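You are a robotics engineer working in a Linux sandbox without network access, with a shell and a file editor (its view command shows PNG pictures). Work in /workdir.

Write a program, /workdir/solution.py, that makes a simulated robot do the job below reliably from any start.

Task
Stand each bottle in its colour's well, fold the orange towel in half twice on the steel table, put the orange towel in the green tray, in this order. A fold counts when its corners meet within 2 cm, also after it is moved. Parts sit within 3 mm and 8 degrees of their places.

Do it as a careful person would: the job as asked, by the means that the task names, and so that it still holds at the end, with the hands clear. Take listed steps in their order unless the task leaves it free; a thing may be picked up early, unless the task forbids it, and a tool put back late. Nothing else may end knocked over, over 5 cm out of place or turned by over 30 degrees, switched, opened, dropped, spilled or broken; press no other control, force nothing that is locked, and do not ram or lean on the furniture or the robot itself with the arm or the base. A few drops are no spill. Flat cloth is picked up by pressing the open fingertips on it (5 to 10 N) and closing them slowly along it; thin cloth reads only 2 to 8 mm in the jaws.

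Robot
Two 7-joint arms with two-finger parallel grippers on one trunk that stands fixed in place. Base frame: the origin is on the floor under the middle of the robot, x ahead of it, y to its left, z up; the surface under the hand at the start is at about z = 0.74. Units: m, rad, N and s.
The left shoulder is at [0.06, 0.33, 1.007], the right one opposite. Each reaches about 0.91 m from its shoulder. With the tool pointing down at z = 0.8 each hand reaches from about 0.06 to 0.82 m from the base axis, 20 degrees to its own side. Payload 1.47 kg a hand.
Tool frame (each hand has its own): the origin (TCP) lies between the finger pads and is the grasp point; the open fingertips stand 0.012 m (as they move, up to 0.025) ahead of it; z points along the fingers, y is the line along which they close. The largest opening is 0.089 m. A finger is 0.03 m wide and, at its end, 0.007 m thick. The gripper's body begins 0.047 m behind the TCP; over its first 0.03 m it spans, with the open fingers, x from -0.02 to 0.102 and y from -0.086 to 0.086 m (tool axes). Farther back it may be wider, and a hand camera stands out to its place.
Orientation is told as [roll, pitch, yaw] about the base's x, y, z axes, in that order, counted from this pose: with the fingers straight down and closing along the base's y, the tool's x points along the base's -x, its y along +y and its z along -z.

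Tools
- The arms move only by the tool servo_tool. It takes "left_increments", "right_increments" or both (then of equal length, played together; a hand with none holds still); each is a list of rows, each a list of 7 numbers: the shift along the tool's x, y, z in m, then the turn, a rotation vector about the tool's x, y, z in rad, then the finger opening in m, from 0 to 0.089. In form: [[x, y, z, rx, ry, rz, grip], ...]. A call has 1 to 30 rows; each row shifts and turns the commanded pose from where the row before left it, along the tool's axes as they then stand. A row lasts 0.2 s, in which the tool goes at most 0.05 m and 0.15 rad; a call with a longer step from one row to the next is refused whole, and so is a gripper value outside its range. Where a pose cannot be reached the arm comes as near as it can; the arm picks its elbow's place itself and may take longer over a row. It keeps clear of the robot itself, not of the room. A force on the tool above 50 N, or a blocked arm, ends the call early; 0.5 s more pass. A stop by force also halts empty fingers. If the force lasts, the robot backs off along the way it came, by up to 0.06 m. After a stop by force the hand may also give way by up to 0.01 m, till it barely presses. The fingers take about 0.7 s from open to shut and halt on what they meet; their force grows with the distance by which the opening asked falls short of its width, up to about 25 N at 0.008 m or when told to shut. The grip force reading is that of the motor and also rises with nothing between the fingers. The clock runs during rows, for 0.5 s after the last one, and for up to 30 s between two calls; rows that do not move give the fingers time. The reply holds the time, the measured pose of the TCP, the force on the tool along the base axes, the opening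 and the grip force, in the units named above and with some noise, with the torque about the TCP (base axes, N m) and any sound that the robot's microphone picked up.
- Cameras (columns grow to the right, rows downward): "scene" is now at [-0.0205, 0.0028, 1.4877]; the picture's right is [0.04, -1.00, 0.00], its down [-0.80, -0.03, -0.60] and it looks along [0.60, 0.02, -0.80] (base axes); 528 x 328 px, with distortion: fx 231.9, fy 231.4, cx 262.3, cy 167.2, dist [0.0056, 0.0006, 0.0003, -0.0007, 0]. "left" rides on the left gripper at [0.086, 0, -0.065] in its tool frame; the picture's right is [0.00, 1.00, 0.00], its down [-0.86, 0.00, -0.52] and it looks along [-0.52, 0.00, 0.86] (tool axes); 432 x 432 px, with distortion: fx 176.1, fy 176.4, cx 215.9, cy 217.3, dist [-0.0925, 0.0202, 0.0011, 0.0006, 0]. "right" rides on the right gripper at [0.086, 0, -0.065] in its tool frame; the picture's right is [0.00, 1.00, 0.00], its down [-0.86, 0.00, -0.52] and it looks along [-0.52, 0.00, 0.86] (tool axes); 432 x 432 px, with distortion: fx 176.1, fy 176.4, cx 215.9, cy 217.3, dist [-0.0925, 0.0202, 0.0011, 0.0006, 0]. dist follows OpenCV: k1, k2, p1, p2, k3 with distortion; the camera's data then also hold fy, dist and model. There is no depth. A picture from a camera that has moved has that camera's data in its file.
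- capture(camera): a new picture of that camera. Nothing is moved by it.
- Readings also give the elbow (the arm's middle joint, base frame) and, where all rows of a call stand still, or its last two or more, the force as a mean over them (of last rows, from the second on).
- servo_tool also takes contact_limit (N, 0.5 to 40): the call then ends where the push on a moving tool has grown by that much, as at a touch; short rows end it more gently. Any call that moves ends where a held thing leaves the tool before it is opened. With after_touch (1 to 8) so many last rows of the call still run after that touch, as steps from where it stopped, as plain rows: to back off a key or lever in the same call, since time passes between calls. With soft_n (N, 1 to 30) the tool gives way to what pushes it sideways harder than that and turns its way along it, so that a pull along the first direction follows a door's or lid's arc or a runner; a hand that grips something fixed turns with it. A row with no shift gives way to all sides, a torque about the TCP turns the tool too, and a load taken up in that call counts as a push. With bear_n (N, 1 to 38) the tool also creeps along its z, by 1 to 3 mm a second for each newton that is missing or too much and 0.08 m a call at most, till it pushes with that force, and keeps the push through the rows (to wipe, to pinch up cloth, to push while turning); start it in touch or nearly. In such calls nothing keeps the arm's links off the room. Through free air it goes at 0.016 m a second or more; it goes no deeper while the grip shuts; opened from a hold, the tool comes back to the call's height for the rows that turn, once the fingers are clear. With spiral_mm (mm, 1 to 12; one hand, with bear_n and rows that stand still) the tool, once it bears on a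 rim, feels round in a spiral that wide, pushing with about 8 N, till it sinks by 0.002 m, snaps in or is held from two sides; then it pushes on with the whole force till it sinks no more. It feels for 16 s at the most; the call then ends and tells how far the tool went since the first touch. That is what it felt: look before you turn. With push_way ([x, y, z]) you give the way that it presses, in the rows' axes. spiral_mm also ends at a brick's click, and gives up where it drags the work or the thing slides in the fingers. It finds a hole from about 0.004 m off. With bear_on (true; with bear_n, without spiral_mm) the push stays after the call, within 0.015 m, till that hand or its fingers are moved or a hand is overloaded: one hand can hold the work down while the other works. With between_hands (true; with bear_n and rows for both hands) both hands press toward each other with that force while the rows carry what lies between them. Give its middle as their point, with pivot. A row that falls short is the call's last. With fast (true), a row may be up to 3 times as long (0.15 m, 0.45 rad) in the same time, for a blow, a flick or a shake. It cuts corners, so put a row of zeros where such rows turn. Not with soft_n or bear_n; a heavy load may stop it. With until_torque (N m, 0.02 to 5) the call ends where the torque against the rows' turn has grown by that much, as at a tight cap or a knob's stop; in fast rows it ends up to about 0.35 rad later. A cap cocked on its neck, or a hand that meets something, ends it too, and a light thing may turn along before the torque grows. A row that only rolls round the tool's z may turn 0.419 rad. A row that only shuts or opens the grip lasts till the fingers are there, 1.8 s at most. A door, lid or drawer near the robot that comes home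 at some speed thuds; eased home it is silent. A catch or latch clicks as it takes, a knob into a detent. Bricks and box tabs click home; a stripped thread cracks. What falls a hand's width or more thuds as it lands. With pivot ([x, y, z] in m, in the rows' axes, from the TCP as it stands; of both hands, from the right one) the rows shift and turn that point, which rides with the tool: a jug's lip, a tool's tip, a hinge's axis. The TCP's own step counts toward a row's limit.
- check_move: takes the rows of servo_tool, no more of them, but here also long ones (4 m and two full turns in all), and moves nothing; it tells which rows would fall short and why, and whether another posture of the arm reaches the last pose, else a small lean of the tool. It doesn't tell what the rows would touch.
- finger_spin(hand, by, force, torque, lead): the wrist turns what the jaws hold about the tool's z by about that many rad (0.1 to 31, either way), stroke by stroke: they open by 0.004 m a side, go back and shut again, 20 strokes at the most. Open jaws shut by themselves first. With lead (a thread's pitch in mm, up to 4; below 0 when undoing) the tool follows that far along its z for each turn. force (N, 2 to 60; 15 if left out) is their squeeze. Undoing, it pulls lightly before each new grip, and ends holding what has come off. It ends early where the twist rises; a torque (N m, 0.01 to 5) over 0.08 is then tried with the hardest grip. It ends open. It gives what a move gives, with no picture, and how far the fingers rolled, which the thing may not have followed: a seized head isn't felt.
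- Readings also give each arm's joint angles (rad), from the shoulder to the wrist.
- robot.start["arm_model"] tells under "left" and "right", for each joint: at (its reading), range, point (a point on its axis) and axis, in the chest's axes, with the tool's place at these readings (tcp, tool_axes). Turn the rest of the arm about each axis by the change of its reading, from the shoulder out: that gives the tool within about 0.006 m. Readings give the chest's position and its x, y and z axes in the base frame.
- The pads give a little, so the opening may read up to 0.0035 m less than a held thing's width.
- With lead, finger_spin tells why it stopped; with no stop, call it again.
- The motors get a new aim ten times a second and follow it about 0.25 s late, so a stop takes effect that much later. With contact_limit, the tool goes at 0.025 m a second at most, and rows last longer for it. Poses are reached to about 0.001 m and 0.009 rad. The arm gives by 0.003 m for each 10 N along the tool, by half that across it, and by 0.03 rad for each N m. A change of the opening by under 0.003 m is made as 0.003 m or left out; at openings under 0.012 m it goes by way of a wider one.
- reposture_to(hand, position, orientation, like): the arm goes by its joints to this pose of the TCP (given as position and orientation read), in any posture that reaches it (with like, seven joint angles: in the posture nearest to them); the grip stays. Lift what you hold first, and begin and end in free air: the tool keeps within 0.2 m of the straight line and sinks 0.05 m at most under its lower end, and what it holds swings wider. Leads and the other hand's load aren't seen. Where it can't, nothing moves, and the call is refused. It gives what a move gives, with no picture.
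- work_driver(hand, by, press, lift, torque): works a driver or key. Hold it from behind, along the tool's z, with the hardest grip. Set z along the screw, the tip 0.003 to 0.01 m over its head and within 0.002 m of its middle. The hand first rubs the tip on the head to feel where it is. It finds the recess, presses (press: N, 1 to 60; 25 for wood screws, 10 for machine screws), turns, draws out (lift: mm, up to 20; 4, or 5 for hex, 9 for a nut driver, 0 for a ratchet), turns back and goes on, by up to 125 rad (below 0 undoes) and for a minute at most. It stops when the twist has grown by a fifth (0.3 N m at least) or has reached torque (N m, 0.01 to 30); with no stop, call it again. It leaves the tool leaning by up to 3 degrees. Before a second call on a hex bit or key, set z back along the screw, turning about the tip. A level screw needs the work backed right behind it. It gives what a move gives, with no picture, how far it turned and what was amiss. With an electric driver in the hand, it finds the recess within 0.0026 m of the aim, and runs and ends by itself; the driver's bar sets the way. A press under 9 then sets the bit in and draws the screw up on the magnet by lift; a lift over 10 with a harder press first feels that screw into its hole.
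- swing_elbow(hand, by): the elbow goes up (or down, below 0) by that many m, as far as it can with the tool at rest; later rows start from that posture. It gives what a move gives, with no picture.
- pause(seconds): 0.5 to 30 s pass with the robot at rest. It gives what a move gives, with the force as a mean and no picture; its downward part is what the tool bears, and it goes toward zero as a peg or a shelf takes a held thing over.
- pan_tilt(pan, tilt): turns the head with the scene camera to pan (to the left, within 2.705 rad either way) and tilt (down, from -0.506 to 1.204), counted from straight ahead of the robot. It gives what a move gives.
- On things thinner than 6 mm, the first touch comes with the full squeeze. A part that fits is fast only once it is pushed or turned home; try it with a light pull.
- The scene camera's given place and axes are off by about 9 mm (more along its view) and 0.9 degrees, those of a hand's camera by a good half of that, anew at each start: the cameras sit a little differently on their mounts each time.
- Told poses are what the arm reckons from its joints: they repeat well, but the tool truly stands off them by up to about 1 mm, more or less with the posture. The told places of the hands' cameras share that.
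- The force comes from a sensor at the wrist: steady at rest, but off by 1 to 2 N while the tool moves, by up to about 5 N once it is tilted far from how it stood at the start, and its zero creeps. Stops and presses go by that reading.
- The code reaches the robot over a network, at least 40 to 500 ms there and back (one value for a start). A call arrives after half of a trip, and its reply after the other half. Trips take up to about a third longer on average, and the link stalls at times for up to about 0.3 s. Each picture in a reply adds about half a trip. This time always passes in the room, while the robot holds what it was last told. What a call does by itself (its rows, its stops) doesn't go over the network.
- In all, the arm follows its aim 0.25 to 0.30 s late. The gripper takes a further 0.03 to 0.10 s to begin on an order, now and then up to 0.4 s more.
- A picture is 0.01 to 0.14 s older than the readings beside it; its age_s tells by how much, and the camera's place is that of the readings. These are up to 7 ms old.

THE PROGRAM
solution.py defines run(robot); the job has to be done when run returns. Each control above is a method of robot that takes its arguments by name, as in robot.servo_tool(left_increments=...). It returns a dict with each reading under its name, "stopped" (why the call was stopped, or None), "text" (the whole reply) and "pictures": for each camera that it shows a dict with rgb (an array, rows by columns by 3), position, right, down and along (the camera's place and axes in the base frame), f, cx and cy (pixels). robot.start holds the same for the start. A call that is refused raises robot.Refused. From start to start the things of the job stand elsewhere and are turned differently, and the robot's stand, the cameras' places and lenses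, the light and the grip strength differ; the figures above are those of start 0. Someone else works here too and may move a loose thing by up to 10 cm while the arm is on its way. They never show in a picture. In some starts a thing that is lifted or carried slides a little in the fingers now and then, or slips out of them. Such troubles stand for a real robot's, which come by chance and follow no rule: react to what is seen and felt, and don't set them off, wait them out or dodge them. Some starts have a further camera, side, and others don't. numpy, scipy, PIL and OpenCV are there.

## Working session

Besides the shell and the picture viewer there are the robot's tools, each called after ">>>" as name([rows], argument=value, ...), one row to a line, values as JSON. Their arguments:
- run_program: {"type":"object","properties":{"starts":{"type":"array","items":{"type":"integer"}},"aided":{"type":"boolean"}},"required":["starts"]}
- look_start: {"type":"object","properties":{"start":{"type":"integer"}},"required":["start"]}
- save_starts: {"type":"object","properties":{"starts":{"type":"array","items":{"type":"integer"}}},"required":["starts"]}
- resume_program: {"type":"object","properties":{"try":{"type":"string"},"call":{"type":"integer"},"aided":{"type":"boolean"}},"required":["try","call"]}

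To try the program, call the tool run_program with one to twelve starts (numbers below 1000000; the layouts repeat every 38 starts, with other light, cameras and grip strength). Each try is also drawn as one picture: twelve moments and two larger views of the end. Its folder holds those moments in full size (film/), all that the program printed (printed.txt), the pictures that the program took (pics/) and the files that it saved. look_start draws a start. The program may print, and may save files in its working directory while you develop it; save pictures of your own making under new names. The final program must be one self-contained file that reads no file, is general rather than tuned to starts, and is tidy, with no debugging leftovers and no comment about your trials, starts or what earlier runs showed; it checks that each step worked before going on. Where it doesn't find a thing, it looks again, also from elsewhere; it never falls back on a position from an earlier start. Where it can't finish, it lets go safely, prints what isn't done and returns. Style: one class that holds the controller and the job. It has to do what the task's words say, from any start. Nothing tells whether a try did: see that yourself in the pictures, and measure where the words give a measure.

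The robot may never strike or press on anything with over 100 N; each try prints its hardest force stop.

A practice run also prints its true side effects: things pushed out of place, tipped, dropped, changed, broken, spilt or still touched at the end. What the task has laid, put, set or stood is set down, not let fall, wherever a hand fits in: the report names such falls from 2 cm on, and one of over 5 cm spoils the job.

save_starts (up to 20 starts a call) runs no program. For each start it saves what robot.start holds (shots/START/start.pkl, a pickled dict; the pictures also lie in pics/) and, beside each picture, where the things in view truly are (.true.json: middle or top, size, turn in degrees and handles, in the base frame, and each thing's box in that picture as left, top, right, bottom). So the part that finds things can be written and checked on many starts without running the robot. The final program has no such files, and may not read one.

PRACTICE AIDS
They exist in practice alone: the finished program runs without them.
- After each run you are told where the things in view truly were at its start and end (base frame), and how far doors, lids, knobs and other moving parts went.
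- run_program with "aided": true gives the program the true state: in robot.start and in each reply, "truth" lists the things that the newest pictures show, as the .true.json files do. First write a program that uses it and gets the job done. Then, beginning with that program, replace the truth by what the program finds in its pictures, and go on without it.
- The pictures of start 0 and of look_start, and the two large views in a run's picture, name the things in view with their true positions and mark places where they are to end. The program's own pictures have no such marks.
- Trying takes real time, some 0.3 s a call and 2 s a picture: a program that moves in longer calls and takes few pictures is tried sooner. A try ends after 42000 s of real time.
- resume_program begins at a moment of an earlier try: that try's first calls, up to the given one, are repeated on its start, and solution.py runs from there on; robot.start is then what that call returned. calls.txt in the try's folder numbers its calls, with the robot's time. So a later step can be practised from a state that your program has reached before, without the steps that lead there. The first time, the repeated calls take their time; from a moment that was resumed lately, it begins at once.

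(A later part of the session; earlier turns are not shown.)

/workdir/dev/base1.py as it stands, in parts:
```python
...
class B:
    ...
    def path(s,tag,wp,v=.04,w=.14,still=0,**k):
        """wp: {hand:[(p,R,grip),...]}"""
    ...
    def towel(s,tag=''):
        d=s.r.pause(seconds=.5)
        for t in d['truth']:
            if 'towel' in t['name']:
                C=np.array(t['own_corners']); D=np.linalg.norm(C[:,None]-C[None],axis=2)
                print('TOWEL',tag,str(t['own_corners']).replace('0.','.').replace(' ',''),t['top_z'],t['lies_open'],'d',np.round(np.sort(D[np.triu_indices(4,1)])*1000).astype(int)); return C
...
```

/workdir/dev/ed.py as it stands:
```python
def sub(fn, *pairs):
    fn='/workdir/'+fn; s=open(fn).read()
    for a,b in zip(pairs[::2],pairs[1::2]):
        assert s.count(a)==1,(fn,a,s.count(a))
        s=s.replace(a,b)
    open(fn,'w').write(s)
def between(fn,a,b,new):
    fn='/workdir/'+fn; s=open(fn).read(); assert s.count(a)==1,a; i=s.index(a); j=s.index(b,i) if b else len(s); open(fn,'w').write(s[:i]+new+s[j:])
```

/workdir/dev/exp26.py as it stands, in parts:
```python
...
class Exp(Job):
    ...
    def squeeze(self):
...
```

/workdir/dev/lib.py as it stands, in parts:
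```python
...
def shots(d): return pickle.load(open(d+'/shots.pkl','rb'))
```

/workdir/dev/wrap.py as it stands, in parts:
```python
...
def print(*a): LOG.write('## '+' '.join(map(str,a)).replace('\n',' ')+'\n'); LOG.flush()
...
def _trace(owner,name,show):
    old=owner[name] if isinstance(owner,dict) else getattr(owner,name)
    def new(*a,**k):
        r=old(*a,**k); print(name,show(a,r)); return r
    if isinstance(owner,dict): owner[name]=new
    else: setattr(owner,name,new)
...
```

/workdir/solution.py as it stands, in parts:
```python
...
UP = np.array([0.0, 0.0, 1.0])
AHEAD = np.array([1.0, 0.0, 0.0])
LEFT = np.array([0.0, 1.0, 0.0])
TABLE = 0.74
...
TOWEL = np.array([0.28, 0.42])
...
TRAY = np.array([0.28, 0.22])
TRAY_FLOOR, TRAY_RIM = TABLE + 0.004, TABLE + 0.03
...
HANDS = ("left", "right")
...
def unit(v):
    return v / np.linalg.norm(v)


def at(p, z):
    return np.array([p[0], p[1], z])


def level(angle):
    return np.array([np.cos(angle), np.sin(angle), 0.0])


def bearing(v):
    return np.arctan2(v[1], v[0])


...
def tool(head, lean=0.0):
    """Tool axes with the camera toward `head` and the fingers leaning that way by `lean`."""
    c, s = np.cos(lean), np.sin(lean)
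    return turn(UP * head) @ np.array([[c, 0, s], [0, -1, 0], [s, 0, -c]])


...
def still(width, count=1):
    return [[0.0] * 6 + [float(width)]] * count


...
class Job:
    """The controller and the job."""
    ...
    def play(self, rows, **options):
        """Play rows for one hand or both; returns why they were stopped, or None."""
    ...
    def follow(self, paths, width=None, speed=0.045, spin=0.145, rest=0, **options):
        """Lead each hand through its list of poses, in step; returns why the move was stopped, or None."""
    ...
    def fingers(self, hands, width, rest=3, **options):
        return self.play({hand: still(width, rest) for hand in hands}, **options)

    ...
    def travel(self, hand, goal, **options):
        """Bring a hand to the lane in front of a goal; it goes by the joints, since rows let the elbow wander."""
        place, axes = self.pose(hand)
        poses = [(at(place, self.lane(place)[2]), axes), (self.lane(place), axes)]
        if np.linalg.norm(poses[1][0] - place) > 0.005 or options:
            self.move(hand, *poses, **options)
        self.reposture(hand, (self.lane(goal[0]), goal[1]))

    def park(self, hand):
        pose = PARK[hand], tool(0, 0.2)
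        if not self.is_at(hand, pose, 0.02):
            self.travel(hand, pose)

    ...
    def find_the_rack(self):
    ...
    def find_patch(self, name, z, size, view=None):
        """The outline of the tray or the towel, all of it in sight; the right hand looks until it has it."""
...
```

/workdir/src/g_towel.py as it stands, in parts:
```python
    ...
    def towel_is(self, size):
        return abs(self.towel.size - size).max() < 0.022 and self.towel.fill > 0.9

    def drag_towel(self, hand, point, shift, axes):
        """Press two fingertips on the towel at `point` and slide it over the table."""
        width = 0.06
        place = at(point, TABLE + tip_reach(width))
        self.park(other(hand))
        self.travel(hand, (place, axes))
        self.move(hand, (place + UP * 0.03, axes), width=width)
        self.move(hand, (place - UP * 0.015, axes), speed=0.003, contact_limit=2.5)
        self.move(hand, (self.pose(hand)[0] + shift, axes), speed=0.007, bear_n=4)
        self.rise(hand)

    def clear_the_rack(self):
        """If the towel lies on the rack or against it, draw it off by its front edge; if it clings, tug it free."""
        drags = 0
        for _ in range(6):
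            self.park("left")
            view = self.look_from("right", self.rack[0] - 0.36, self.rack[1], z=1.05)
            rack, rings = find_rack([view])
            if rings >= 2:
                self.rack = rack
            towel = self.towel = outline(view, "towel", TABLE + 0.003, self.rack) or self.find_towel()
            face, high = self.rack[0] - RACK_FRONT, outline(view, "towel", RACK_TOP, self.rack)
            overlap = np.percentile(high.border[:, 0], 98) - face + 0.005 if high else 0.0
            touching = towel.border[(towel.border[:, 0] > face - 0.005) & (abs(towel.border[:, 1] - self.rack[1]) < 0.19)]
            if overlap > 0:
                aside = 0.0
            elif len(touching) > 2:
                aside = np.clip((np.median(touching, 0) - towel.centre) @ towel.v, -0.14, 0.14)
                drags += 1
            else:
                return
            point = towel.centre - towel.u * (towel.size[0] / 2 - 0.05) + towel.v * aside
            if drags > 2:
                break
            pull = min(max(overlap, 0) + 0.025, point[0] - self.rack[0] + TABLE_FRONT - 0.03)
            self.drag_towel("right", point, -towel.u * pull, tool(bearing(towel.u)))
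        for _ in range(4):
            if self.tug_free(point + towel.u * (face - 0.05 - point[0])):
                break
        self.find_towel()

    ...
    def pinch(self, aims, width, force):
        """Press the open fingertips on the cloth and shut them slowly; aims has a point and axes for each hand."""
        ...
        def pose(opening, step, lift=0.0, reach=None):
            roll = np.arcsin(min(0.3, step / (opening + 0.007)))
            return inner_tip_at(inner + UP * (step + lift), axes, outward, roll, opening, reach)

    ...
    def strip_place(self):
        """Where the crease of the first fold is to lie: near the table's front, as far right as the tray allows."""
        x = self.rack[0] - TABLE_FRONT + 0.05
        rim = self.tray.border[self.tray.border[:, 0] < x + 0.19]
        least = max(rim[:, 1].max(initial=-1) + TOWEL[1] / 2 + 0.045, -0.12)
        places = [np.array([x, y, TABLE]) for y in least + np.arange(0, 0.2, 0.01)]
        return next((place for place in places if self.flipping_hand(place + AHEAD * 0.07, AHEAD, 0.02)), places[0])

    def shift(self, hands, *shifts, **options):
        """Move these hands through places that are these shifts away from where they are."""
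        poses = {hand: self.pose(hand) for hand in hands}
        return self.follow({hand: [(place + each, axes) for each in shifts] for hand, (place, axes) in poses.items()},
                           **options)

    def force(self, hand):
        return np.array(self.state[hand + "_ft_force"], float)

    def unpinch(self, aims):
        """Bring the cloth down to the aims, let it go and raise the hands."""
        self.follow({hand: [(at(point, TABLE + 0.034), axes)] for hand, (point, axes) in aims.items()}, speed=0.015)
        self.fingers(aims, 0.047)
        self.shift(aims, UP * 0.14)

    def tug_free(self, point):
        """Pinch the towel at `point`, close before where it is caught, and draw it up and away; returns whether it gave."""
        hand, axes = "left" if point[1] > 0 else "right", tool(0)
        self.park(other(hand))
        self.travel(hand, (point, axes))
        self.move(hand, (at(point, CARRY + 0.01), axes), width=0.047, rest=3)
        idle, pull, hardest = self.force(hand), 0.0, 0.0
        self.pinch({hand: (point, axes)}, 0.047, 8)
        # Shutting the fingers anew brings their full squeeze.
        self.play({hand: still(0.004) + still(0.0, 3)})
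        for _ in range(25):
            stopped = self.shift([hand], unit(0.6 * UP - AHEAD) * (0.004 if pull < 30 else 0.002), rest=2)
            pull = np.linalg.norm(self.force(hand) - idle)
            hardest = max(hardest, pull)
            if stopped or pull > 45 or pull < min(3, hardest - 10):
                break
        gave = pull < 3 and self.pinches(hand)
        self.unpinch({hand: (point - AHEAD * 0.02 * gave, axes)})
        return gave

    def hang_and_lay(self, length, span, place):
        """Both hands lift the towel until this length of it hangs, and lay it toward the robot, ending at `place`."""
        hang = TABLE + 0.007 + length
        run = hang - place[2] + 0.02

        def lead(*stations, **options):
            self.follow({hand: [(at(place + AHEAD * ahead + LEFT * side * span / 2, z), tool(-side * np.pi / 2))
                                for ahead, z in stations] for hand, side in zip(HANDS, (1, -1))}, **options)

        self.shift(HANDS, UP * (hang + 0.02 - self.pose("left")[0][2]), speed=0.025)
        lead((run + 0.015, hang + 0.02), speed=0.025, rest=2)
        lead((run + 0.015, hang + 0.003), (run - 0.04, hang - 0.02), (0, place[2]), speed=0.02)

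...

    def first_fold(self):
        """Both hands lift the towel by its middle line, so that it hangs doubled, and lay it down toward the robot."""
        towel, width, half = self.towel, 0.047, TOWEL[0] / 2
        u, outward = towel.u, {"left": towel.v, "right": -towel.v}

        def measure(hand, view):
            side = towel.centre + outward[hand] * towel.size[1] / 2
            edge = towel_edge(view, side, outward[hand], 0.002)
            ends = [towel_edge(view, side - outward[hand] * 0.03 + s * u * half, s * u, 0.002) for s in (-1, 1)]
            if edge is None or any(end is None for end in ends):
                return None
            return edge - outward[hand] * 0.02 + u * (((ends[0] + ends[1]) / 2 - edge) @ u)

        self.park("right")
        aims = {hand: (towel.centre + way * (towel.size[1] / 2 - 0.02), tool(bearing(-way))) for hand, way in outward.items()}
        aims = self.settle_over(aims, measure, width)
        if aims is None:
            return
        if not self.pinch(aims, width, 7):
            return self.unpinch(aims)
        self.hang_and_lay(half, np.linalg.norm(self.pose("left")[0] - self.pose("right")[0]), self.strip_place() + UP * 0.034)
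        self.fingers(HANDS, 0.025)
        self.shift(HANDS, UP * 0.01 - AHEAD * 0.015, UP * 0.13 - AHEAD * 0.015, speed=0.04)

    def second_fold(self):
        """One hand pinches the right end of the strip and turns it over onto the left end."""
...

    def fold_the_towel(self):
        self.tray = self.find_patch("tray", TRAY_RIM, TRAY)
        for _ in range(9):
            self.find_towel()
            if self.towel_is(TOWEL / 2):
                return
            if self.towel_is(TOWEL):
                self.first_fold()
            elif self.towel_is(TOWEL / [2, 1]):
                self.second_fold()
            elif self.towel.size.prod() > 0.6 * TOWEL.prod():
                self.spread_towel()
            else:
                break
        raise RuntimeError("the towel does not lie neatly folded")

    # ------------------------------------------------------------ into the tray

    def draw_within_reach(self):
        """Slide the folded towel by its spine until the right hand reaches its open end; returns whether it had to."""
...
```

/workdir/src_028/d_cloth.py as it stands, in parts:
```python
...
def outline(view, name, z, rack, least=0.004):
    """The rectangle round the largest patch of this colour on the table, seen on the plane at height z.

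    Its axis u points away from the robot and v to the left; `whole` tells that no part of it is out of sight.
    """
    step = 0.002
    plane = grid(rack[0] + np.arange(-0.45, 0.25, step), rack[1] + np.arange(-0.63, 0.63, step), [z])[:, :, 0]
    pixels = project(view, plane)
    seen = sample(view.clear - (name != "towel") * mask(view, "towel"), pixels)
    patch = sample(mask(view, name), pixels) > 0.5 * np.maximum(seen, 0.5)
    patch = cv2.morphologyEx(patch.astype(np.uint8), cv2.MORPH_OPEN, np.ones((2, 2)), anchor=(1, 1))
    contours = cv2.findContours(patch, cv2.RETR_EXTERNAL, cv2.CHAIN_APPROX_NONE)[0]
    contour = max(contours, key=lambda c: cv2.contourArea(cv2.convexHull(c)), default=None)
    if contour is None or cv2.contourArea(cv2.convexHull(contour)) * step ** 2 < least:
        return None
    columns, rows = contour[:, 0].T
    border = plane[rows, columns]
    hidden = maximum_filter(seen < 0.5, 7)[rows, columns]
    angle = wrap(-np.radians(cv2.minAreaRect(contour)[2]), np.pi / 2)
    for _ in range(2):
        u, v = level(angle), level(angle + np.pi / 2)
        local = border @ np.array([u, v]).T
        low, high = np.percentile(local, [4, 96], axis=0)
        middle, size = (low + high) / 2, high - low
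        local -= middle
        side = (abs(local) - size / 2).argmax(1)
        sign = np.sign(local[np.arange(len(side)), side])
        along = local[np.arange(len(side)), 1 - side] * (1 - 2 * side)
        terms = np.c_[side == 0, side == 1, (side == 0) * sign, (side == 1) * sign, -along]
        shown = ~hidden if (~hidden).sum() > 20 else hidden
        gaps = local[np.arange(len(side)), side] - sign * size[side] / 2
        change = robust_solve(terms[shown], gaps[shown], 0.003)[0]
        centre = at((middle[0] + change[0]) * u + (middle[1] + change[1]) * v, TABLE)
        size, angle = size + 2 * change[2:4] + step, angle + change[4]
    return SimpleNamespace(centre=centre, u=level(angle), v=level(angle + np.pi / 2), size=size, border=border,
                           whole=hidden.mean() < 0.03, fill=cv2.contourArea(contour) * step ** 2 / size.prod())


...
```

```bash
cd /workdir; python3 - <<'E'
import sys; sys.path.insert(0,'dev')
from ed import sub, between
G='src/g_towel.py'
sub('src/d_cloth.py',
'''    Its axis u points away from the robot and v to the left; `whole` tells that no part of it is out of sight.
''','''    Its axis u points away from the robot and v to the left; `whole` tells that no part of it is out of sight.
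    Its corners are the patch's own: near right, far right, far left and near left.
''',
'''    return SimpleNamespace(centre=centre, u=level(angle), v=level(angle + np.pi / 2), size=size, border=border,
''','''    u, v = level(angle), level(angle + np.pi / 2)
    corners = np.array([at(border[np.argmax(border @ way)], TABLE) for way in (-u - v, u - v, u + v, v - u)])
    return SimpleNamespace(centre=centre, u=u, v=v, size=size, border=border, corners=corners,
''')
sub(G,'''    def drag_towel(self,''','''    def towel_is_taut(self):
        """Whether no wrinkle shortens a side of the open towel."""
        sides = np.linalg.norm(self.towel.corners - np.roll(self.towel.corners, -1, 0), axis=1)
        return (sides > 0.94 * np.tile(TOWEL, 2)).all()

    def drag_towel(self,''',
'''        for _ in range(4):
            if self.tug_free''','''        for _ in range(6):
            if self.tug_free''',
'''        # Shutting the fingers anew brings their full squeeze.
        self.play({hand: still(0.004) + still(0.0, 3)})
''','''        self.squeeze([hand])
''',
'''(point - AHEAD * 0.02 * gave, axes)''','''(point - AHEAD * 0.025, axes)''',
'''    def unpinch(self, aims):''','''    def squeeze(self, hands):
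        """Shut the fingers anew on pinched cloth, which brings their full force."""
        self.play({hand: still(0.004) + still(0.0, 3) for hand in hands})

    def unpinch(self, aims):''',
'''        self.hang_and_lay(half, np.linalg.norm(self.pose("left")[0] - self.pose("right")[0]), self.strip_place() + UP * 0.034)
''','''        self.hang_and_lay(half, self.strip_place() + UP * 0.034)
''')
between(G,'    def hang_and_lay(','    def first_fold(','''    def hang_and_lay(self, length, place, clearance=0.02, is_slack=lambda: False):
        """Both hands lift the towel until this length of it hangs, and lay it toward the robot, ending at `place`."""
        hang = TABLE + 0.007 + length
        run = hang - place[2] + 0.02
        span = np.linalg.norm(self.pose("left")[0] - self.pose("right")[0])

        def lead(*stations, **options):
            self.follow({hand: [(at(place + AHEAD * ahead + LEFT * side * span / 2, z), tool(-side * np.pi / 2))
                                for ahead, z in stations] for hand, side in zip(HANDS, (1, -1))}, **options)

        self.shift(HANDS, UP * (hang + clearance - self.pose("left")[0][2]), speed=0.025)
        lead((run + 0.015, hang + clearance), speed=0.025, rest=2)
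        while is_slack() and span < TOWEL[1] - 0.045:
            span += 0.006
            lead((run + 0.015, hang + clearance), rest=2)
        lead((run + 0.015, hang + 0.003), (run - 0.04, hang - 0.02), (0, place[2]), speed=0.02)

    def spread_towel(self):
        """Both hands lift the rumpled towel by its near corners, draw it taut and lay it out flat."""
        corners, inset, width = self.towel.corners[[3, 0]], 0.035, 0.047
        v = unit(corners[0] - corners[1])
        aims = {hand: (corner + (np.cross(v, UP) - way) * inset, tool(bearing(-way)))
                for hand, corner, way in zip(HANDS, corners, (v, -v))}

        def tension():
            return (self.force("right") - self.force("left")) @ LEFT / 2

        self.park("right")
        for hand, aim in aims.items():
            self.travel(hand, aim)
        self.fingers(HANDS, width)
        idle = tension()
        if not self.pinch(aims, width, 7):
            return self.unpinch(aims)
        self.squeeze(HANDS)
        place = self.strip_place() + AHEAD * (inset + 0.013) + UP * 0.04
        self.hang_and_lay(TOWEL[0] - inset, place, 0.05, lambda: tension() - idle < 1.5)
        # Opening the fingers while they press on the table pulls the pleats out again.
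        self.shift(HANDS, UP * (TABLE + 0.029 - self.pose("left")[0][2]), speed=0.01)
        self.fingers(HANDS, 0.0, rest=4, bear_n=3)
        self.play({hand: [[*map(float, -AHEAD * self.back @ self.pose(hand)[1]), 0.0, 0.0, 0.0, float(each)]
                          for each in np.linspace(0.013, 0.06, 8)] for hand in HANDS}, bear_n=3)
        self.shift(HANDS, UP * 0.12, speed=0.03)

''')
between(G,'    def fold_the_towel(self):','    # ------------------------------------------------------------ into','''    def fold_the_towel(self):
        self.tray = self.find_patch("tray", TRAY_RIM, TRAY)
        spreads = 0
        for _ in range(12):
            self.find_towel()
            if self.towel_is(TOWEL / 2):
                return
            if self.towel_is(TOWEL / [2, 1]):
                self.second_fold()
            elif self.towel_is(TOWEL) and (self.towel_is_taut() or spreads >= 3):
                self.first_fold()
            elif self.towel.size.prod() > 0.6 * TOWEL.prod() and spreads < 5:
                self.spread_towel()
                spreads += 1
            else:
                break
        raise RuntimeError("the towel does not lie neatly folded")

''')
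E
cat > dev/exp32.py <<'E'

def sides_(C): return ((np.linalg.norm((C-np.roll(C,-1,0))[:,:2],axis=1)-np.tile(TOWEL,2))*1000).round().astype(int).tolist()
RNG=np.random.default_rng()
_ft=Job.find_towel; _sp=Job.spread_towel
def find_towel(self,*a):
    r=_ft(self,*a); T=[t for t in self.robot.shots[-1][3] or [] if 'towel' in t['name']]
    print('RES towel pic',len(self.robot.shots)-1,self.towel.size,round(self.towel.fill,3),sides_(self.towel.corners),sides_(np.array(T[0]['own_corners'])) if T else ''); return r
def spread_towel(self):
    self.back=float(RNG.choice([0,.0037,.0037])); print('RES spread',self.back); _sp(self)
Job.find_towel=find_towel; Job.spread_towel=spread_towel
_trace(Job,'tug_free',lambda a,r:('RES',r))
E
cat src/[a-g]_*.py dev/wrap.py dev/exp32.py > solution.py; python3 -m pyflakes solution.py; cd dev; cat > /tmp/mk_extra.py <<'E'
E
python3 mock.py 24 | tail -1; grep -E "EXC|Stopped|RES" /tmp/mock/log.txt | cut -c1-400
python3 - <<'E'
import sys; sys.argv=['mock.py','24']
src=open('/workdir/dev/mock.py').read().replace('run(M)\n','''
def tst(self):
    self.find_the_rack(); self.find_towel(); self.tug_free(self.towel.centre+AHEAD*.09+LEFT*.14); self.find_towel(); self.spread_towel(); self.find_towel(); print('RES taut',self.towel_is_taut())
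Job.work=tst
run(M)
''')
exec(src)
E
grep -E "EXC|Stopped|RES|REFUSED" /tmp/mock/log.txt | cut -c1-600; grep spread_towel /tmp/mock/log.txt | tail -12 | cut -c1-110
```

```text
seated [1, 1, 1, 1, 1, 1, 1] t=372
## RES towel pic 33 [0.2812 0.4213] 0.988 [-1, -1, 0, -3] [-280, -420, -280, -420]
## RES towel pic 36 [0.1418 0.4213] 0.981 [-144, 0, -142, -2] [-280, -420, -280, -420]
## RES towel pic 40 [0.1418 0.2116] 0.976 [-142, -210, -142, -212] [-280, -420, -280, -420]
seated [0, 0, 0, 0, 0, 0, 0] t=106
## RES towel pic 2 [0.2814 0.4212] 0.988 [-3, -3, 1, -3] [-280, -420, -280, -420]
## tug_free ('RES', True)
## RES towel pic 3 [0.2815 0.4212] 0.988 [-3, -3, 1, -3] [-280, -420, -280, -420]
## RES spread 0.0037
## RES towel pic 4 [0.2814 0.4212] 0.988 [-3, -3, 1, -3] [-280, -420, -280, -420]
## RES taut True
63 82 hang_and_lay<spread_towel l  p[0.697, 0.1553, 1.042] F[0, 0, 0] M[0, 0, 0] w0.0070 g0 q[0, 0, 0, 0, 0, 0
63 82 hang_and_lay<spread_towel r  p[0.697, -0.2212, 1.042] F[0, 0, 0] M[0, 0, 0] w0.0070 g0 q[0, 0, 0, 0, 0, 
64 90 hang_and_lay<spread_towel l  p[0.45, 0.1552, 0.7799] F[0, 0, 0] M[0, 0, 0] w0.0070 g0 q[0, 0, 0, 0, 0, 0
64 90 hang_and_lay<spread_towel r  p[0.45, -0.2213, 0.7799] F[0, 0, 0] M[0, 0, 0] w0.0070 g0 q[0, 0, 0, 0, 0, 
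65 91 shift<spread_towel l  p[0.45, 0.1552, 0.769] F[0, 0, 0] M[0, 0, 0] w0.0070 g0 q[0, 0, 0, 0, 0, 0, 0]  
65 91 shift<spread_towel r  p[0.45, -0.2213, 0.769] F[0, 0, 0] M[0, 0, 0] w0.0070 g0 q[0, 0, 0, 0, 0, 0, 0]  
66 93 spread_towel<spread_towel l {'bear_n': 3} p[0.45, 0.1552, 0.769] F[0, 0, 0] M[0, 0, 0] w0.0070 g0 q[0, 0
66 93 spread_towel<spread_towel r {'bear_n': 3} p[0.45, -0.2213, 0.769] F[0, 0, 0] M[0, 0, 0] w0.0070 g0 q[0, 
67 96 spread_towel<spread_towel l {'bear_n': 3} p[0.4204, 0.1552, 0.769] F[0, 0, 0] M[0, 0, 0] w0.0600 g0 q[0,
67 96 spread_towel<spread_towel r {'bear_n': 3} p[0.4204, -0.2213, 0.769] F[0, 0, 0] M[0, 0, 0] w0.0600 g0 q[0
68 98 shift<spread_towel l  p[0.4204, 0.1552, 0.889] F[0, 0, 0] M[0, 0, 0] w0.0600 g0 q[0, 0, 0, 0, 0, 0, 0]  
68 98 shift<spread_towel r  p[0.4204, -0.2213, 0.889] F[0, 0, 0] M[0, 0, 0] w0.0600 g0 q[0, 0, 0, 0, 0, 0, 0] 
python3.13: No module named pyflakes
```

>>> run_program(starts=[924,886,848,974,936,898,977,939,901,958,964,975], aided=true)

```text
start 924: the program ran to its end; ended at 659 s after 328 calls; force stops 0; side effects: none; picture: runs/032_start924/film.png
truly, at the start (base frame, m): red care bottle middle [0.685, 0.427, 0.784], turned 37.0 degrees; yellow care bottle middle [0.518, 0.284, 0.779], turned -59.0 degrees; blue care bottle middle [0.569, 0.184, 0.774], turned -49.0 degrees; green care bottle middle [0.491, 0.136, 0.787], turned -87.0 degrees; white care bottle middle [0.703, 0.153, 0.777], turned -38.0 degrees; purple care bottle middle [0.725, 0.323, 0.782], turned 52.0 degrees; pink care bottle middle [0.617, 0.423, 0.772], turned -78.0 degrees; orange towel middle [0.602, -0.084, 0.741], its own corners [[0.438, -0.285, 0.741], [0.717, -0.31, 0.741], [0.759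, 0.108, 0.741], [0.483, 0.125, 0.741]], 100% lying open; steel table top [0.79, -0.1, 0.74], turned -90.0 degrees; tray top [0.701, -0.515, 0.744], turned -105.0 degrees
truly, at the end (base frame, m): red care bottle middle [0.789, 0.064, 0.789], turned -36.0 degrees; yellow care bottle middle [0.789, 0.009, 0.784], turned -60.0 degrees; blue care bottle middle [0.79, -0.046, 0.779], turned -95.0 degrees; green care bottle middle [0.79, -0.1, 0.792], turned 154.0 degrees; white care bottle middle [0.79, -0.155, 0.782], turned -69.0 degrees; purple care bottle middle [0.789, -0.21, 0.787], turned 66.0 degrees; pink care bottle middle [0.79, -0.265, 0.777], turned -136.0 degrees; orange towel middle [0.7, -0.096, 0.748], its own corners [[0.676, -0.312, 0.741], [0.715, -0.295, 0.741], [0.67, 0.102, 0.741], [0.644, 0.093, 0.745]], 34% lying open; steel table top [0.79, -0.1, 0.74], turned -90.0 degrees; tray top [0.701, -0.515, 0.744], turned -105.0 degrees

start 886: the program ran to its end; ended at 579 s after 302 calls; force stops 0; side effects: none; picture: runs/032_start886/film.png
truly, at the start (base frame, m): red care bottle middle [0.685, 0.427, 0.784], turned 37.0 degrees; yellow care bottle middle [0.518, 0.284, 0.779], turned -59.0 degrees; blue care bottle middle [0.569, 0.184, 0.774], turned -49.0 degrees; green care bottle middle [0.491, 0.136, 0.787], turned -87.0 degrees; white care bottle middle [0.703, 0.153, 0.777], turned -38.0 degrees; purple care bottle middle [0.725, 0.323, 0.782], turned 52.0 degrees; pink care bottle middle [0.617, 0.423, 0.772], turned -78.0 degrees; orange towel middle [0.602, -0.084, 0.741], its own corners [[0.438, -0.285, 0.741], [0.717, -0.31, 0.741], [0.759, 0.108, 0.741], [0.483, 0.125, 0.741]], 100% lying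 open; steel table top [0.79, -0.1, 0.74], turned -90.0 degrees; tray top [0.701, -0.515, 0.744], turned -105.0 degrees
truly, at the end (base frame, m): red care bottle middle [0.79, 0.065, 0.789], turned 7.0 degrees; yellow care bottle middle [0.789, 0.01, 0.784], turned -75.0 degrees; blue care bottle middle [0.79, -0.045, 0.779], turned -97.0 degrees; green care bottle middle [0.79, -0.101, 0.792], turned -57.0 degrees; white care bottle middle [0.789, -0.154, 0.782], turned -68.0 degrees; purple care bottle middle [0.789, -0.211, 0.787], turned 102.0 degrees; pink care bottle middle [0.788, -0.265, 0.777], turned -150.0 degrees; orange towel middle [0.662, -0.049, 0.751], its own corners [[0.684, -0.281, 0.741], [0.681, -0.142, 0.741], [0.598, 0.126, 0.741], [0.616, 0.025, 0.741]], 37% lying open; steel table top [0.79, -0.1, 0.74], turned -90.0 degrees; tray top [0.701, -0.515, 0.744], turned -105.0 degrees

start 848: the program ran to its end; ended at 705 s after 345 calls; force stops 0; side effects: none; picture: runs/032_start848/film.png
truly, at the start (base frame, m): red care bottle middle [0.685, 0.427, 0.784], turned 37.0 degrees; yellow care bottle middle [0.518, 0.284, 0.779], turned -59.0 degrees; blue care bottle middle [0.569, 0.184, 0.774], turned -49.0 degrees; green care bottle middle [0.491, 0.136, 0.787], turned -87.0 degrees; white care bottle middle [0.703, 0.153, 0.777], turned -38.0 degrees; purple care bottle middle [0.725, 0.323, 0.782], turned 52.0 degrees; pink care bottle middle [0.617, 0.423, 0.772], turned -78.0 degrees; orange towel middle [0.602, -0.084, 0.741], its own corners [[0.438, -0.285, 0.741], [0.717, -0.31, 0.741], [0.759, 0.108, 0.741], [0.483, 0.125, 0.741]], 100% lying open; steel table top [0.79, -0.1, 0.74],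 turned -90.0 degrees; tray top [0.701, -0.515, 0.744], turned -105.0 degrees
truly, at the end (base frame, m): red care bottle middle [0.79, 0.065, 0.789], turned -141.0 degrees; yellow care bottle middle [0.789, 0.009, 0.784], turned -78.0 degrees; blue care bottle middle [0.789, -0.046, 0.779], turned -95.0 degrees; green care bottle middle [0.789, -0.1, 0.792], turned -57.0 degrees; white care bottle middle [0.789, -0.156, 0.782], turned -67.0 degrees; purple care bottle middle [0.789, -0.211, 0.787], turned 97.0 degrees; pink care bottle middle [0.789, -0.266, 0.777], turned 27.0 degrees; orange towel middle [0.676, -0.097, 0.747], its own corners [[0.631, -0.318, 0.746], [0.647, -0.279, 0.741], [0.72, 0.107, 0.742], [0.623, 0.088, 0.741]], 35% lying open; steel table top [0.79, -0.1, 0.74], turned -90.0 degrees; tray top [0.701, -0.515, 0.744], turned -105.0 degrees

start 974: the program ran to its end; ended at 973 s after 466 calls; force stops 0; side effects: none; picture: runs/032_start974/film.png
truly, at the start (base frame, m): red care bottle middle [0.743, 0.35, 0.784], turned 139.0 degrees; yellow care bottle middle [0.469, 0.305, 0.779], turned -21.0 degrees; blue care bottle middle [0.479, 0.417, 0.774], turned 2.0 degrees; green care bottle middle [0.562, 0.404, 0.787], turned -63.0 degrees; white care bottle middle [0.586, 0.26, 0.777], turned 17.0 degrees; purple care bottle middle [0.429, 0.36, 0.782], turned 44.0 degrees; pink care bottle middle [0.605, 0.487, 0.772], turned 114.0 degrees; orange towel middle [0.556, 0.016, 0.741], its own corners [[0.398, -0.191, 0.741], [0.677, -0.205, 0.741], [0.707, 0.213, 0.741], [0.429, 0.23, 0.741]], 100% lying open; steel table top [0.74, 0.0, 0.74], turned -90.0 degrees; tray top [0.612, -0.422, 0.744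], turned -90.0 degrees; green tray middle [0.612, -0.422, 0.755], turned -90.0 degrees
truly, at the end (base frame, m): red care bottle middle [0.739, 0.164, 0.789], turned 79.0 degrees; yellow care bottle middle [0.74, 0.11, 0.784], turned -82.0 degrees; blue care bottle middle [0.739, 0.054, 0.779], turned 77.0 degrees; green care bottle middle [0.74, 0.0, 0.792], turned -153.0 degrees; white care bottle middle [0.74, -0.056, 0.782], turned -28.0 degrees; purple care bottle middle [0.738, -0.11, 0.787], turned -13.0 degrees; pink care bottle middle [0.74, -0.165, 0.777], turned 24.0 degrees; orange towel middle [0.51, -0.028, 0.745], its own corners [[0.455, -0.243, 0.747], [0.631, -0.228, 0.741], [0.615, 0.168, 0.741], [0.533, 0.153, 0.741]], 67% lying open; steel table top [0.74, 0.0, 0.74], turned -90.0 degrees; tray top [0.612, -0.422, 0.744], turned -90.0 degrees; green tray middle [0.612, -0.422, 0.755], turned -90.0 degrees

start 936: the program ran to its end; ended at 824 s after 443 calls; force stops 0; side effects: none; picture: runs/032_start936/film.png
truly, at the start (base frame, m): red care bottle middle [0.743, 0.35, 0.784], turned 139.0 degrees; yellow care bottle middle [0.469, 0.305, 0.779], turned -21.0 degrees; blue care bottle middle [0.479, 0.417, 0.774], turned 2.0 degrees; green care bottle middle [0.562, 0.404, 0.787], turned -63.0 degrees; white care bottle middle [0.586, 0.26, 0.777], turned 17.0 degrees; purple care bottle middle [0.429, 0.36, 0.782], turned 44.0 degrees; pink care bottle middle [0.605, 0.487, 0.772], turned 114.0 degrees; orange towel middle [0.556, 0.016, 0.741], its own corners [[0.398, -0.191, 0.741], [0.677, -0.205, 0.741], [0.707, 0.213, 0.741], [0.429, 0.23, 0.741]], 100% lying open; steel table top [0.74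, 0.0, 0.74], turned -90.0 degrees; tray top [0.612, -0.422, 0.744], turned -90.0 degrees
truly, at the end (base frame, m): red care bottle middle [0.739, 0.165, 0.789], turned 79.0 degrees; yellow care bottle middle [0.739, 0.111, 0.784], turned -83.0 degrees; blue care bottle middle [0.739, 0.054, 0.779], turned 83.0 degrees; green care bottle middle [0.74, 0.0, 0.792], turned -153.0 degrees; white care bottle middle [0.739, -0.054, 0.782], turned -27.0 degrees; purple care bottle middle [0.739, -0.11, 0.787], turned -16.0 degrees; pink care bottle middle [0.739, -0.165, 0.777], turned 24.0 degrees; orange towel middle [0.605, -0.004, 0.745], its own corners [[0.38, -0.11, 0.743], [0.641, -0.165, 0.741], [0.685, 0.201, 0.742], [0.612, -0.052, 0.741]], 46% lying open; steel table top [0.74, 0.0, 0.74], turned -90.0 degrees; tray top [0.612, -0.422, 0.744], turned -90.0 degrees; green tray middle [0.612, -0.422, 0.755], turned -90.0 degrees

start 898: the program ran to its end; ended at 807 s after 447 calls; force stops 0; side effects: none; picture: runs/032_start898/film.png
truly, at the start (base frame, m): red care bottle middle [0.743, 0.35, 0.784], turned 139.0 degrees; yellow care bottle middle [0.469, 0.305, 0.779], turned -21.0 degrees; blue care bottle middle [0.479, 0.417, 0.774], turned 2.0 degrees; green care bottle middle [0.562, 0.404, 0.787], turned -63.0 degrees; white care bottle middle [0.586, 0.26, 0.777], turned 17.0 degrees; purple care bottle middle [0.429, 0.36, 0.782], turned 44.0 degrees; pink care bottle middle [0.605, 0.487, 0.772], turned 114.0 degrees; orange towel middle [0.556, 0.016, 0.741], its own corners [[0.398, -0.191, 0.741], [0.677, -0.205, 0.741], [0.707, 0.213, 0.741], [0.429, 0.23, 0.741]], 100% lying open; steel table top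 [0.74, 0.0, 0.74], turned -90.0 degrees; tray top [0.612, -0.422, 0.744], turned -90.0 degrees
truly, at the end (base frame, m): red care bottle middle [0.74, 0.164, 0.789], turned 34.0 degrees; yellow care bottle middle [0.74, 0.109, 0.784], turned -82.0 degrees; blue care bottle middle [0.739, 0.054, 0.779], turned 77.0 degrees; green care bottle middle [0.739, -0.001, 0.792], turned -153.0 degrees; white care bottle middle [0.739, -0.056, 0.782], turned -27.0 degrees; purple care bottle middle [0.739, -0.111, 0.787], turned 44.0 degrees; pink care bottle middle [0.739, -0.166, 0.777], turned 25.0 degrees; orange towel middle [0.607, -0.018, 0.744], its own corners [[0.392, -0.144, 0.755], [0.661, -0.175, 0.741], [0.68, 0.195, 0.741], [0.62, -0.061, 0.741]], 46% lying open; steel table top [0.74, 0.0, 0.74], turned -90.0 degrees; tray top [0.612, -0.422, 0.744], turned -90.0 degrees; green tray middle [0.612, -0.422, 0.755], turned -90.0 degrees

start 977: the program ran to its end; ended at 694 s after 344 calls; force stops 0; side effects: none; picture: runs/032_start977/film.png
truly, at the start (base frame, m): red care bottle middle [0.703, 0.218, 0.784], turned -55.0 degrees; yellow care bottle middle [0.451, 0.405, 0.779], turned 15.0 degrees; blue care bottle middle [0.438, 0.275, 0.774], turned 81.0 degrees; green care bottle middle [0.491, 0.297, 0.787], turned -90.0 degrees; white care bottle middle [0.513, 0.364, 0.777], turned 171.0 degrees; purple care bottle middle [0.583, 0.441, 0.782], turned 49.0 degrees; pink care bottle middle [0.452, 0.211, 0.772], turned 20.0 degrees; orange towel middle [0.556, -0.052, 0.741], its own corners [[0.398, -0.258, 0.741], [0.678, -0.273, 0.741], [0.702, 0.14, 0.75], [0.429, 0.163, 0.741]], 100% lying open; steel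 table top [0.74, -0.05, 0.74], turned -90.0 degrees; tray top [0.629, -0.445, 0.744], turned -113.0 degrees
truly, at the end (base frame, m): red care bottle middle [0.738, 0.114, 0.789], turned -115.0 degrees; yellow care bottle middle [0.739, 0.06, 0.784], turned -75.0 degrees; blue care bottle middle [0.739, 0.005, 0.779], turned 22.0 degrees; green care bottle middle [0.738, -0.051, 0.792], turned -150.0 degrees; white care bottle middle [0.74, -0.105, 0.782], turned -84.0 degrees; purple care bottle middle [0.738, -0.16, 0.787], turned 34.0 degrees; pink care bottle middle [0.739, -0.215, 0.777], turned -56.0 degrees; orange towel middle [0.551, 0.145, 0.755], its own corners [[0.629, 0.066, 0.741], [0.582, 0.103, 0.741], [0.63, 0.277, 0.741], [0.387, 0.194, 0.744]], 39% lying open; steel table top [0.74, -0.05, 0.74], turned -90.0 degrees; tray top [0.629, -0.445, 0.744], turned -113.0 degrees; green tray middle [0.629, -0.445, 0.755], turned -113.0 degrees

start 939: the program ran to its end; ended at 970 s after 447 calls; force stops 0; side effects: none; picture: runs/032_start939/film.png
truly, at the start (base frame, m): red care bottle middle [0.703, 0.218, 0.784], turned -55.0 degrees; yellow care bottle middle [0.451, 0.405, 0.779], turned 15.0 degrees; blue care bottle middle [0.438, 0.275, 0.774], turned 81.0 degrees; green care bottle middle [0.491, 0.297, 0.787], turned -90.0 degrees; white care bottle middle [0.513, 0.364, 0.777], turned 171.0 degrees; purple care bottle middle [0.583, 0.441, 0.782], turned 49.0 degrees; pink care bottle middle [0.452, 0.211, 0.772], turned 20.0 degrees; orange towel middle [0.556, -0.052, 0.741], its own corners [[0.398, -0.258, 0.741], [0.678, -0.273, 0.741], [0.702, 0.14, 0.75], [0.429, 0.163, 0.741]], 100%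 lying open; steel table top [0.74, -0.05, 0.74], turned -90.0 degrees; tray top [0.629, -0.445, 0.744], turned -113.0 degrees
truly, at the end (base frame, m): red care bottle middle [0.739, 0.116, 0.789], turned -119.0 degrees; yellow care bottle middle [0.74, 0.06, 0.784], turned -81.0 degrees; blue care bottle middle [0.739, 0.004, 0.779], turned 22.0 degrees; green care bottle middle [0.739, -0.05, 0.792], turned -149.0 degrees; white care bottle middle [0.739, -0.106, 0.782], turned -84.0 degrees; purple care bottle middle [0.739, -0.16, 0.787], turned 32.0 degrees; pink care bottle middle [0.74, -0.215, 0.777], turned -60.0 degrees; orange towel middle [0.611, -0.442, 0.751], its own corners [[0.545, -0.34, 0.75], [0.55, -0.334, 0.747], [0.55, -0.344, 0.745], [0.563, -0.357, 0.745]], 27% lying open; steel table top [0.74, -0.05, 0.74], turned -90.0 degrees; tray top [0.629, -0.445, 0.744], turned -113.0 degrees; green tray middle [0.629, -0.445, 0.755], turned -113.0 degrees

start 901: the program ran to its end; ended at 879 s after 382 calls; force stops 0; side effects: none; picture: runs/032_start901/film.png
truly, at the start (base frame, m): red care bottle middle [0.703, 0.218, 0.784], turned -55.0 degrees; yellow care bottle middle [0.451, 0.405, 0.779], turned 15.0 degrees; blue care bottle middle [0.438, 0.275, 0.774], turned 81.0 degrees; green care bottle middle [0.491, 0.297, 0.787], turned -90.0 degrees; white care bottle middle [0.513, 0.364, 0.777], turned 171.0 degrees; purple care bottle middle [0.583, 0.441, 0.782], turned 49.0 degrees; pink care bottle middle [0.452, 0.211, 0.772], turned 20.0 degrees; orange towel middle [0.556, -0.052, 0.741], its own corners [[0.398, -0.258, 0.741], [0.678, -0.273, 0.741], [0.702, 0.14, 0.75], [0.429, 0.163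, 0.741]], 100% lying open; steel table top [0.74, -0.05, 0.74], turned -90.0 degrees; tray top [0.629, -0.445, 0.744], turned -113.0 degrees
truly, at the end (base frame, m): red care bottle middle [0.74, 0.114, 0.789], turned -115.0 degrees; yellow care bottle middle [0.739, 0.059, 0.784], turned -75.0 degrees; blue care bottle middle [0.739, 0.005, 0.779], turned 22.0 degrees; green care bottle middle [0.738, -0.05, 0.792], turned -149.0 degrees; white care bottle middle [0.739, -0.105, 0.782], turned -84.0 degrees; purple care bottle middle [0.739, -0.161, 0.787], turned 34.0 degrees; pink care bottle middle [0.738, -0.215, 0.777], turned -56.0 degrees; orange towel middle [0.628, -0.437, 0.75], its own corners [[0.56, -0.334, 0.751], [0.559, -0.335, 0.747], [0.562, -0.343, 0.745], [0.577, -0.343, 0.745]], 27% lying open; steel table top [0.74, -0.05, 0.74], turned -90.0 degrees; tray top [0.629, -0.445, 0.744], turned -113.0 degrees; green tray middle [0.629, -0.445, 0.755], turned -113.0 degrees

start 958: the program ran to its end; ended at 530 s after 248 calls; force stops 0; side effects: none; picture: runs/032_start958/film.png
truly, at the start (base frame, m): red care bottle middle [0.402, 0.22, 0.784], turned -123.0 degrees; yellow care bottle middle [0.582, 0.204, 0.779], turned 113.0 degrees; blue care bottle middle [0.432, 0.465, 0.774], turned -141.0 degrees; green care bottle middle [0.557, 0.276, 0.787], turned -109.0 degrees; white care bottle middle [0.354, 0.308, 0.777], turned 119.0 degrees; purple care bottle middle [0.603, 0.325, 0.782], turned 81.0 degrees; pink care bottle middle [0.532, 0.42, 0.772], turned -179.0 degrees; orange towel middle [0.548, -0.03, 0.747], its own corners [[0.419, -0.255, 0.741], [0.688, -0.236, 0.771], [0.673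, 0.18, 0.76], [0.397, 0.166, 0.741]], 100% lying open; steel table top [0.69, -0.05, 0.74], turned -90.0 degrees; tray top [0.511, -0.453, 0.744], turned -86.0 degrees
truly, at the end (base frame, m): red care bottle middle [0.69, 0.114, 0.789], turned 162.0 degrees; yellow care bottle middle [0.689, 0.059, 0.784], turned 41.0 degrees; blue care bottle middle [0.689, 0.004, 0.779], turned -154.0 degrees; green care bottle middle [0.69, -0.05, 0.792], turned 175.0 degrees; white care bottle middle [0.689, -0.106, 0.782], turned 135.0 degrees; purple care bottle middle [0.688, -0.16, 0.787], turned 66.0 degrees; pink care bottle middle [0.689, -0.216, 0.777], turned 138.0 degrees; orange towel middle [0.509, -0.455, 0.75], its own corners [[0.401, -0.4, 0.749], [0.401, -0.398, 0.747], [0.402, -0.403, 0.745], [0.409, -0.399, 0.745]], 27% lying open; steel table top [0.69, -0.05, 0.74], turned -90.0 degrees; tray top [0.511, -0.453, 0.744], turned -86.0 degrees; green tray middle [0.511, -0.453, 0.755], turned -86.0 degrees

start 964: the program ran to its end; ended at 491 s after 247 calls; force stops 0; side effects: none; picture: runs/032_start964/film.png
truly, at the start (base frame, m): red care bottle middle [0.631, 0.233, 0.784], turned -14.0 degrees; yellow care bottle middle [0.564, 0.293, 0.779], turned -48.0 degrees; blue care bottle middle [0.365, 0.376, 0.774], turned -148.0 degrees; green care bottle middle [0.386, 0.287, 0.787], turned -73.0 degrees; white care bottle middle [0.646, 0.363, 0.777], turned 162.0 degrees; purple care bottle middle [0.573, 0.221, 0.782], turned 83.0 degrees; pink care bottle middle [0.412, 0.196, 0.772], turned 99.0 degrees; orange towel middle [0.547, -0.037, 0.746], its own corners [[0.408, -0.256, 0.741], [0.675, -0.249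, 0.775], [0.672, 0.17, 0.772], [0.404, 0.166, 0.741]], 99% lying open; steel table top [0.69, -0.05, 0.74], turned -90.0 degrees; tray top [0.605, -0.445, 0.744], turned -114.0 degrees; leaflet middle [0.823, 0.035, 0.873], turned -89.0 degrees; green tray middle [0.605, -0.445, 0.755], turned -114.0 degrees
truly, at the end (base frame, m): red care bottle middle [0.69, 0.115, 0.789], turned -89.0 degrees; yellow care bottle middle [0.69, 0.06, 0.784], turned -108.0 degrees; blue care bottle middle [0.69, 0.005, 0.779], turned -147.0 degrees; green care bottle middle [0.689, -0.051, 0.792], turned -131.0 degrees; white care bottle middle [0.689, -0.105, 0.782], turned 162.0 degrees; purple care bottle middle [0.689, -0.16, 0.787], turned 114.0 degrees; pink care bottle middle [0.688, -0.215, 0.777], turned 40.0 degrees; orange towel middle [0.599, -0.442, 0.75], its own corners [[0.543, -0.335, 0.752], [0.542, -0.337, 0.749], [0.533, -0.34, 0.746], [0.54, -0.343, 0.745]], 27% lying open; steel table top [0.69, -0.05, 0.74], turned -90.0 degrees; tray top [0.605, -0.445, 0.744], turned -114.0 degrees; green tray middle [0.605, -0.445, 0.755], turned -114.0 degrees

start 975: the program ran to its end; ended at 622 s after 308 calls; force stops 0; side effects: none; picture: runs/032_start975/film.png
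truly, at the start (base frame, m): red care bottle middle [0.368, 0.322, 0.784], turned 62.0 degrees; yellow care bottle middle [0.626, 0.263, 0.779], turned -13.0 degrees; blue care bottle middle [0.695, 0.391, 0.774], turned -13.0 degrees; green care bottle middle [0.449, 0.344, 0.787], turned -101.0 degrees; white care bottle middle [0.616, 0.383, 0.777], turned -74.0 degrees; purple care bottle middle [0.524, 0.527, 0.782], turned 140.0 degrees; pink care bottle middle [0.508, 0.418, 0.772], turned -157.0 degrees; orange towel middle [0.552, -0.007, 0.747], its own corners [[0.4, -0.217, 0.741], [0.674, -0.221, 0.763], [0.69, 0.193, 0.773], [0.422, 0.204, 0.741]], 99% lying open; steel table top [0.69, 0.0, 0.74], turned -90.0 degrees; tray top [0.517, -0.367, 0.744], turned -101.0 degrees
truly, at the end (base frame, m): red care bottle middle [0.69, 0.164, 0.789], turned -168.0 degrees; yellow care bottle middle [0.69, 0.109, 0.784], turned -103.0 degrees; blue care bottle middle [0.689, 0.055, 0.779], turned 152.0 degrees; green care bottle middle [0.689, 0.0, 0.792], turned -177.0 degrees; white care bottle middle [0.689, -0.055, 0.782], turned -74.0 degrees; purple care bottle middle [0.689, -0.111, 0.787], turned 39.0 degrees; pink care bottle middle [0.689, -0.165, 0.777], turned -171.0 degrees; orange towel middle [0.513, -0.359, 0.75], its own corners [[0.424, -0.28, 0.75], [0.425, -0.278, 0.748], [0.42, -0.284, 0.746], [0.427, -0.282, 0.745]], 26% lying open; steel table top [0.69, 0.0, 0.74], turned -90.0 degrees; tray top [0.517, -0.367, 0.744], turned -101.0 degrees; green tray middle [0.517, -0.367, 0.755], turned -101.0 degrees
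```

```bash
cd /workdir; for s in 924 886 848 974 936 898 977 939 901; do echo "=== $s"; grep -E "RES|EXC|wall|held thing" runs/032_start$s/log.txt | grep -vE "bottle" | sed -e 's/ M\[[^]]*\]//; s/ q\[[^]]*\]//; s/, /,/g; s/## //; s/RES //; s/np.//; s/towel pic//; s/ F\[.*row/ row/' | cut -c1-100 | uniq -c | sed 's/^ *//' | paste -sd'|' | cut -c1-900; done
```

```text
=== 924
1 tug_free ('RES',False_)|1 tug_free ('RES',True)|1  5 [0.2763 0.3682] 0.945 [-2,-105,-31,-12] [0,-111,-35,-6]|1  39 [0.2757 0.3657] 0.947 [-6,-100,-33,-12] [0,-111,-35,-6]|1 spread 0.0037|1  40 [0.0966 0.4162] 0.956 [-196,-8,-189,-13] [-237,-20,-252,-14]|1 wall 3041
=== 886
1  48 [0.2526 0.3139] 0.881 [-4,-61,-188,-80] [0,-35,-201,-74]|1 spread 0.0037|1  49 [0.106  0.3771] 1.026 [-236,-51,-181,-11] [-141,-139,-177,-107]|1 wall 2231
=== 848
1 tug_free ('RES',True)|1  5 [0.2811 0.3918] 0.965 [-1,-48,-38,-4] [0,-48,-36,-1]|1  50 [0.2781 0.3878] 0.965 [-3,-54,-37,-8] [0,-48,-36,-1]|1 spread 0.0037|1  51 [0.1003 0.4206] 0.955 [-246,17,-143,-18] [-238,-27,-181,-14]|1 wall 2895
=== 974
3 tug_free ('RES',False_)|1 tug_free ('RES',True)|1  5 [0.2516 0.3183] 0.928 [-2,-171,-58,-85] [1,-168,-66,-151]|1  36 [0.2484 0.3138] 0.928 [-8,-173,-59,-92] [1,-168,-66,-151]|1 spread 0.0037|1  37 [0.2706 0.363 ] 0.982 [-11,-39,-2,-81] [-7,-63,-25,-136]|1 spread 0.0037|1  38 [0.2739 0.3628] 0.986 [-10,-48,-13,-66] [-4,-73,-41,-98]|1 spread 0.0037|1  39 [0.2327 0.364 ] 1.007 [-60,-46,-24,-58] [-103,-70,-20,-73]|1 spread 0.0|1  40 [0.2202 0.4069] 1.011 [-78,-16,-66,-33] [-116,-10,-58,-69]|1 spread 0.0|1  41 [0.1817 0.4056] 0.987 [-72,-30,-124,0] [-103,-24,-197,-16]|1 wall 6578
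=== 936
6 tug_free ('RES',False_)|1  5 [0.2402 0.36  ] 0.93 [-13,-152,-47,-12] [-4,-150,-54,-3]|1  36 [0.2393 0.3553] 0.929 [-13,-154,-50,-18] [-4,-150,-54,-3]|1 spread 0.0037|1 430 796 shift<hang_and_lay l  p[0.5117,0.2337,0.9873] row 10 (left hand): the held thing left the to|1 430 796 shift<hang_and_lay r  p[0.4775,-0.0947,0.9881] row 10 (left hand): the held thing left the t|1  37 [0.3671 0.1667] 0.828 [57,-378,154,-167] [-13,-51,-17,-181]|1 wall 5918
=== 898
6 tug_free ('RES',False_)|1  5 [0.265  0.3386] 0.933 [9,-175,-42,-22] [-11,-164,-64,-11]|1  36 [0.2583 0.3354] 0.94 [3,-175,-47,-27] [-11,-164,-64,-11]|1 spread 0.0037|1 434 779 shift<hang_and_lay l  p[0.5123,0.2347,0.9757] row 9 (left hand): the held thing left the too|1 434 779 shift<hang_and_lay r  p[0.4861,-0.0877,0.9746] row 9 (left hand): the held thing left the to|1  37 [0.1628 0.3884] 0.81 [-17,-95,-218,29] [-9,-50,-17,-177]|1 wall 5809
=== 977
1 tug_free ('RES',False_)|1 tug_free ('RES',True)|1  5 [0.2694 0.3575] 0.961 [-2,-59,-11,-90] [1,-58,-7,-90]|1  36 [0.2652 0.353 ] 0.962 [-4,-65,-17,-93] [1,-58,-7,-90]|1 spread 0.0037|1  37 [0.2718 0.3565] 0.976 [-26,-46,-23,-90] [-22,-36,-18,-85]|1 spread 0.0037|1 317 649 hang_and_lay<spread_towel l  p[0.6848,0.1104,1.0394] row 2 (right hand): the held thing left|1 317 649 hang_and_lay<spread_towel r  p[0.6935,-0.172,1.0422] row 2 (right hand): the held thing left|1  38 [0.2214 0.2045] 0.872 [-111,-193,-30,-282] [-220,-240,-23,-146]|1 wall 3890
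=== 939
1 tug_free ('RES',True)|1  5 [0.274  0.3746] 0.95 [-4,-52,-79,-9] [0,-41,-76,0]|1  36 [0.2755 0.378 ] 0.949 [-2,-50,-76,-8] [0,-41,-76,0]|1 spread 0.0037|1  37 [0.2636 0.4107] 0.987 [-12,-8,-17,-30] [-11,0,-11,-24]|1 spread 0.0|1  38 [0.2654 0.4085] 0.988 [-26,-12,-17,-19] [-23,-3,-15,-14]|1 spread 0.0|1  39 [0.254 0.41 ] 0.98 [-21,-6,-53,-22] [-16,-1,-48,-16]|1 spread 0.0037|1  40 [0.2695 0.4135] 0.993 [-8,-6,-13,-16] [-5,1,-9,-10]|1  43 [0.1375 0.4182] 0.995 [-146,-6,-147,4] [-267,1,-269,-5]|1  47 [0.14   0.2074] 0.979 [-140,-218,-144,-214] [-240,-418,-268,-393]|1  49 [0.1419 0.205 ] 0.974 [-140,-219,-148,-224] [-273,-414,-267,-409]|1  51 [0.1419 0.2058] 0.973 [-136,-216,-147,-225] [-274,-414,-265,-406]|1  54 [0.142 0.207] 0.971 [-136,-217,-150,-225] [-275,-411,-267,-407]|1 wall 5931
=== 901
1 tug_free ('RES',True)|1  5 [0.2799 0.3895] 0.963 [2,-82,-11,-4] [0,-84,-12,0]|1  36 [0.2759 0.3864] 0.962 [-4,-87,-12,-6] [0,-84,-12,0]|1 spread 0.0|1  37 [0.2675 0.4108] 0.994 [-24,-8,-12,-18] [-22,-3,-8,-13]|1 spread 0.0037|1  38 [0.2733 0.4141] 0.999 [-8,-8,-8,-8] [-5,-3,-4,-2]|1  41 [0.1362 0.4187] 1.001 [-144,-4,-148,4] [-268,-1,-272,-1]|1  45 [0.1419 0.2082] 0.98 [-146,-216,-142,-214] [-264,-414,-272,-411]|1  48 [0.1417 0.2061] 0.98 [-144,-220,-152,-222] [-273,-413,-271,-416]|1  50 [0.1414 0.2054] 0.979 [-146,-218,-148,-224] [-275,-414,-268,-411]|1 wall 4821
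```

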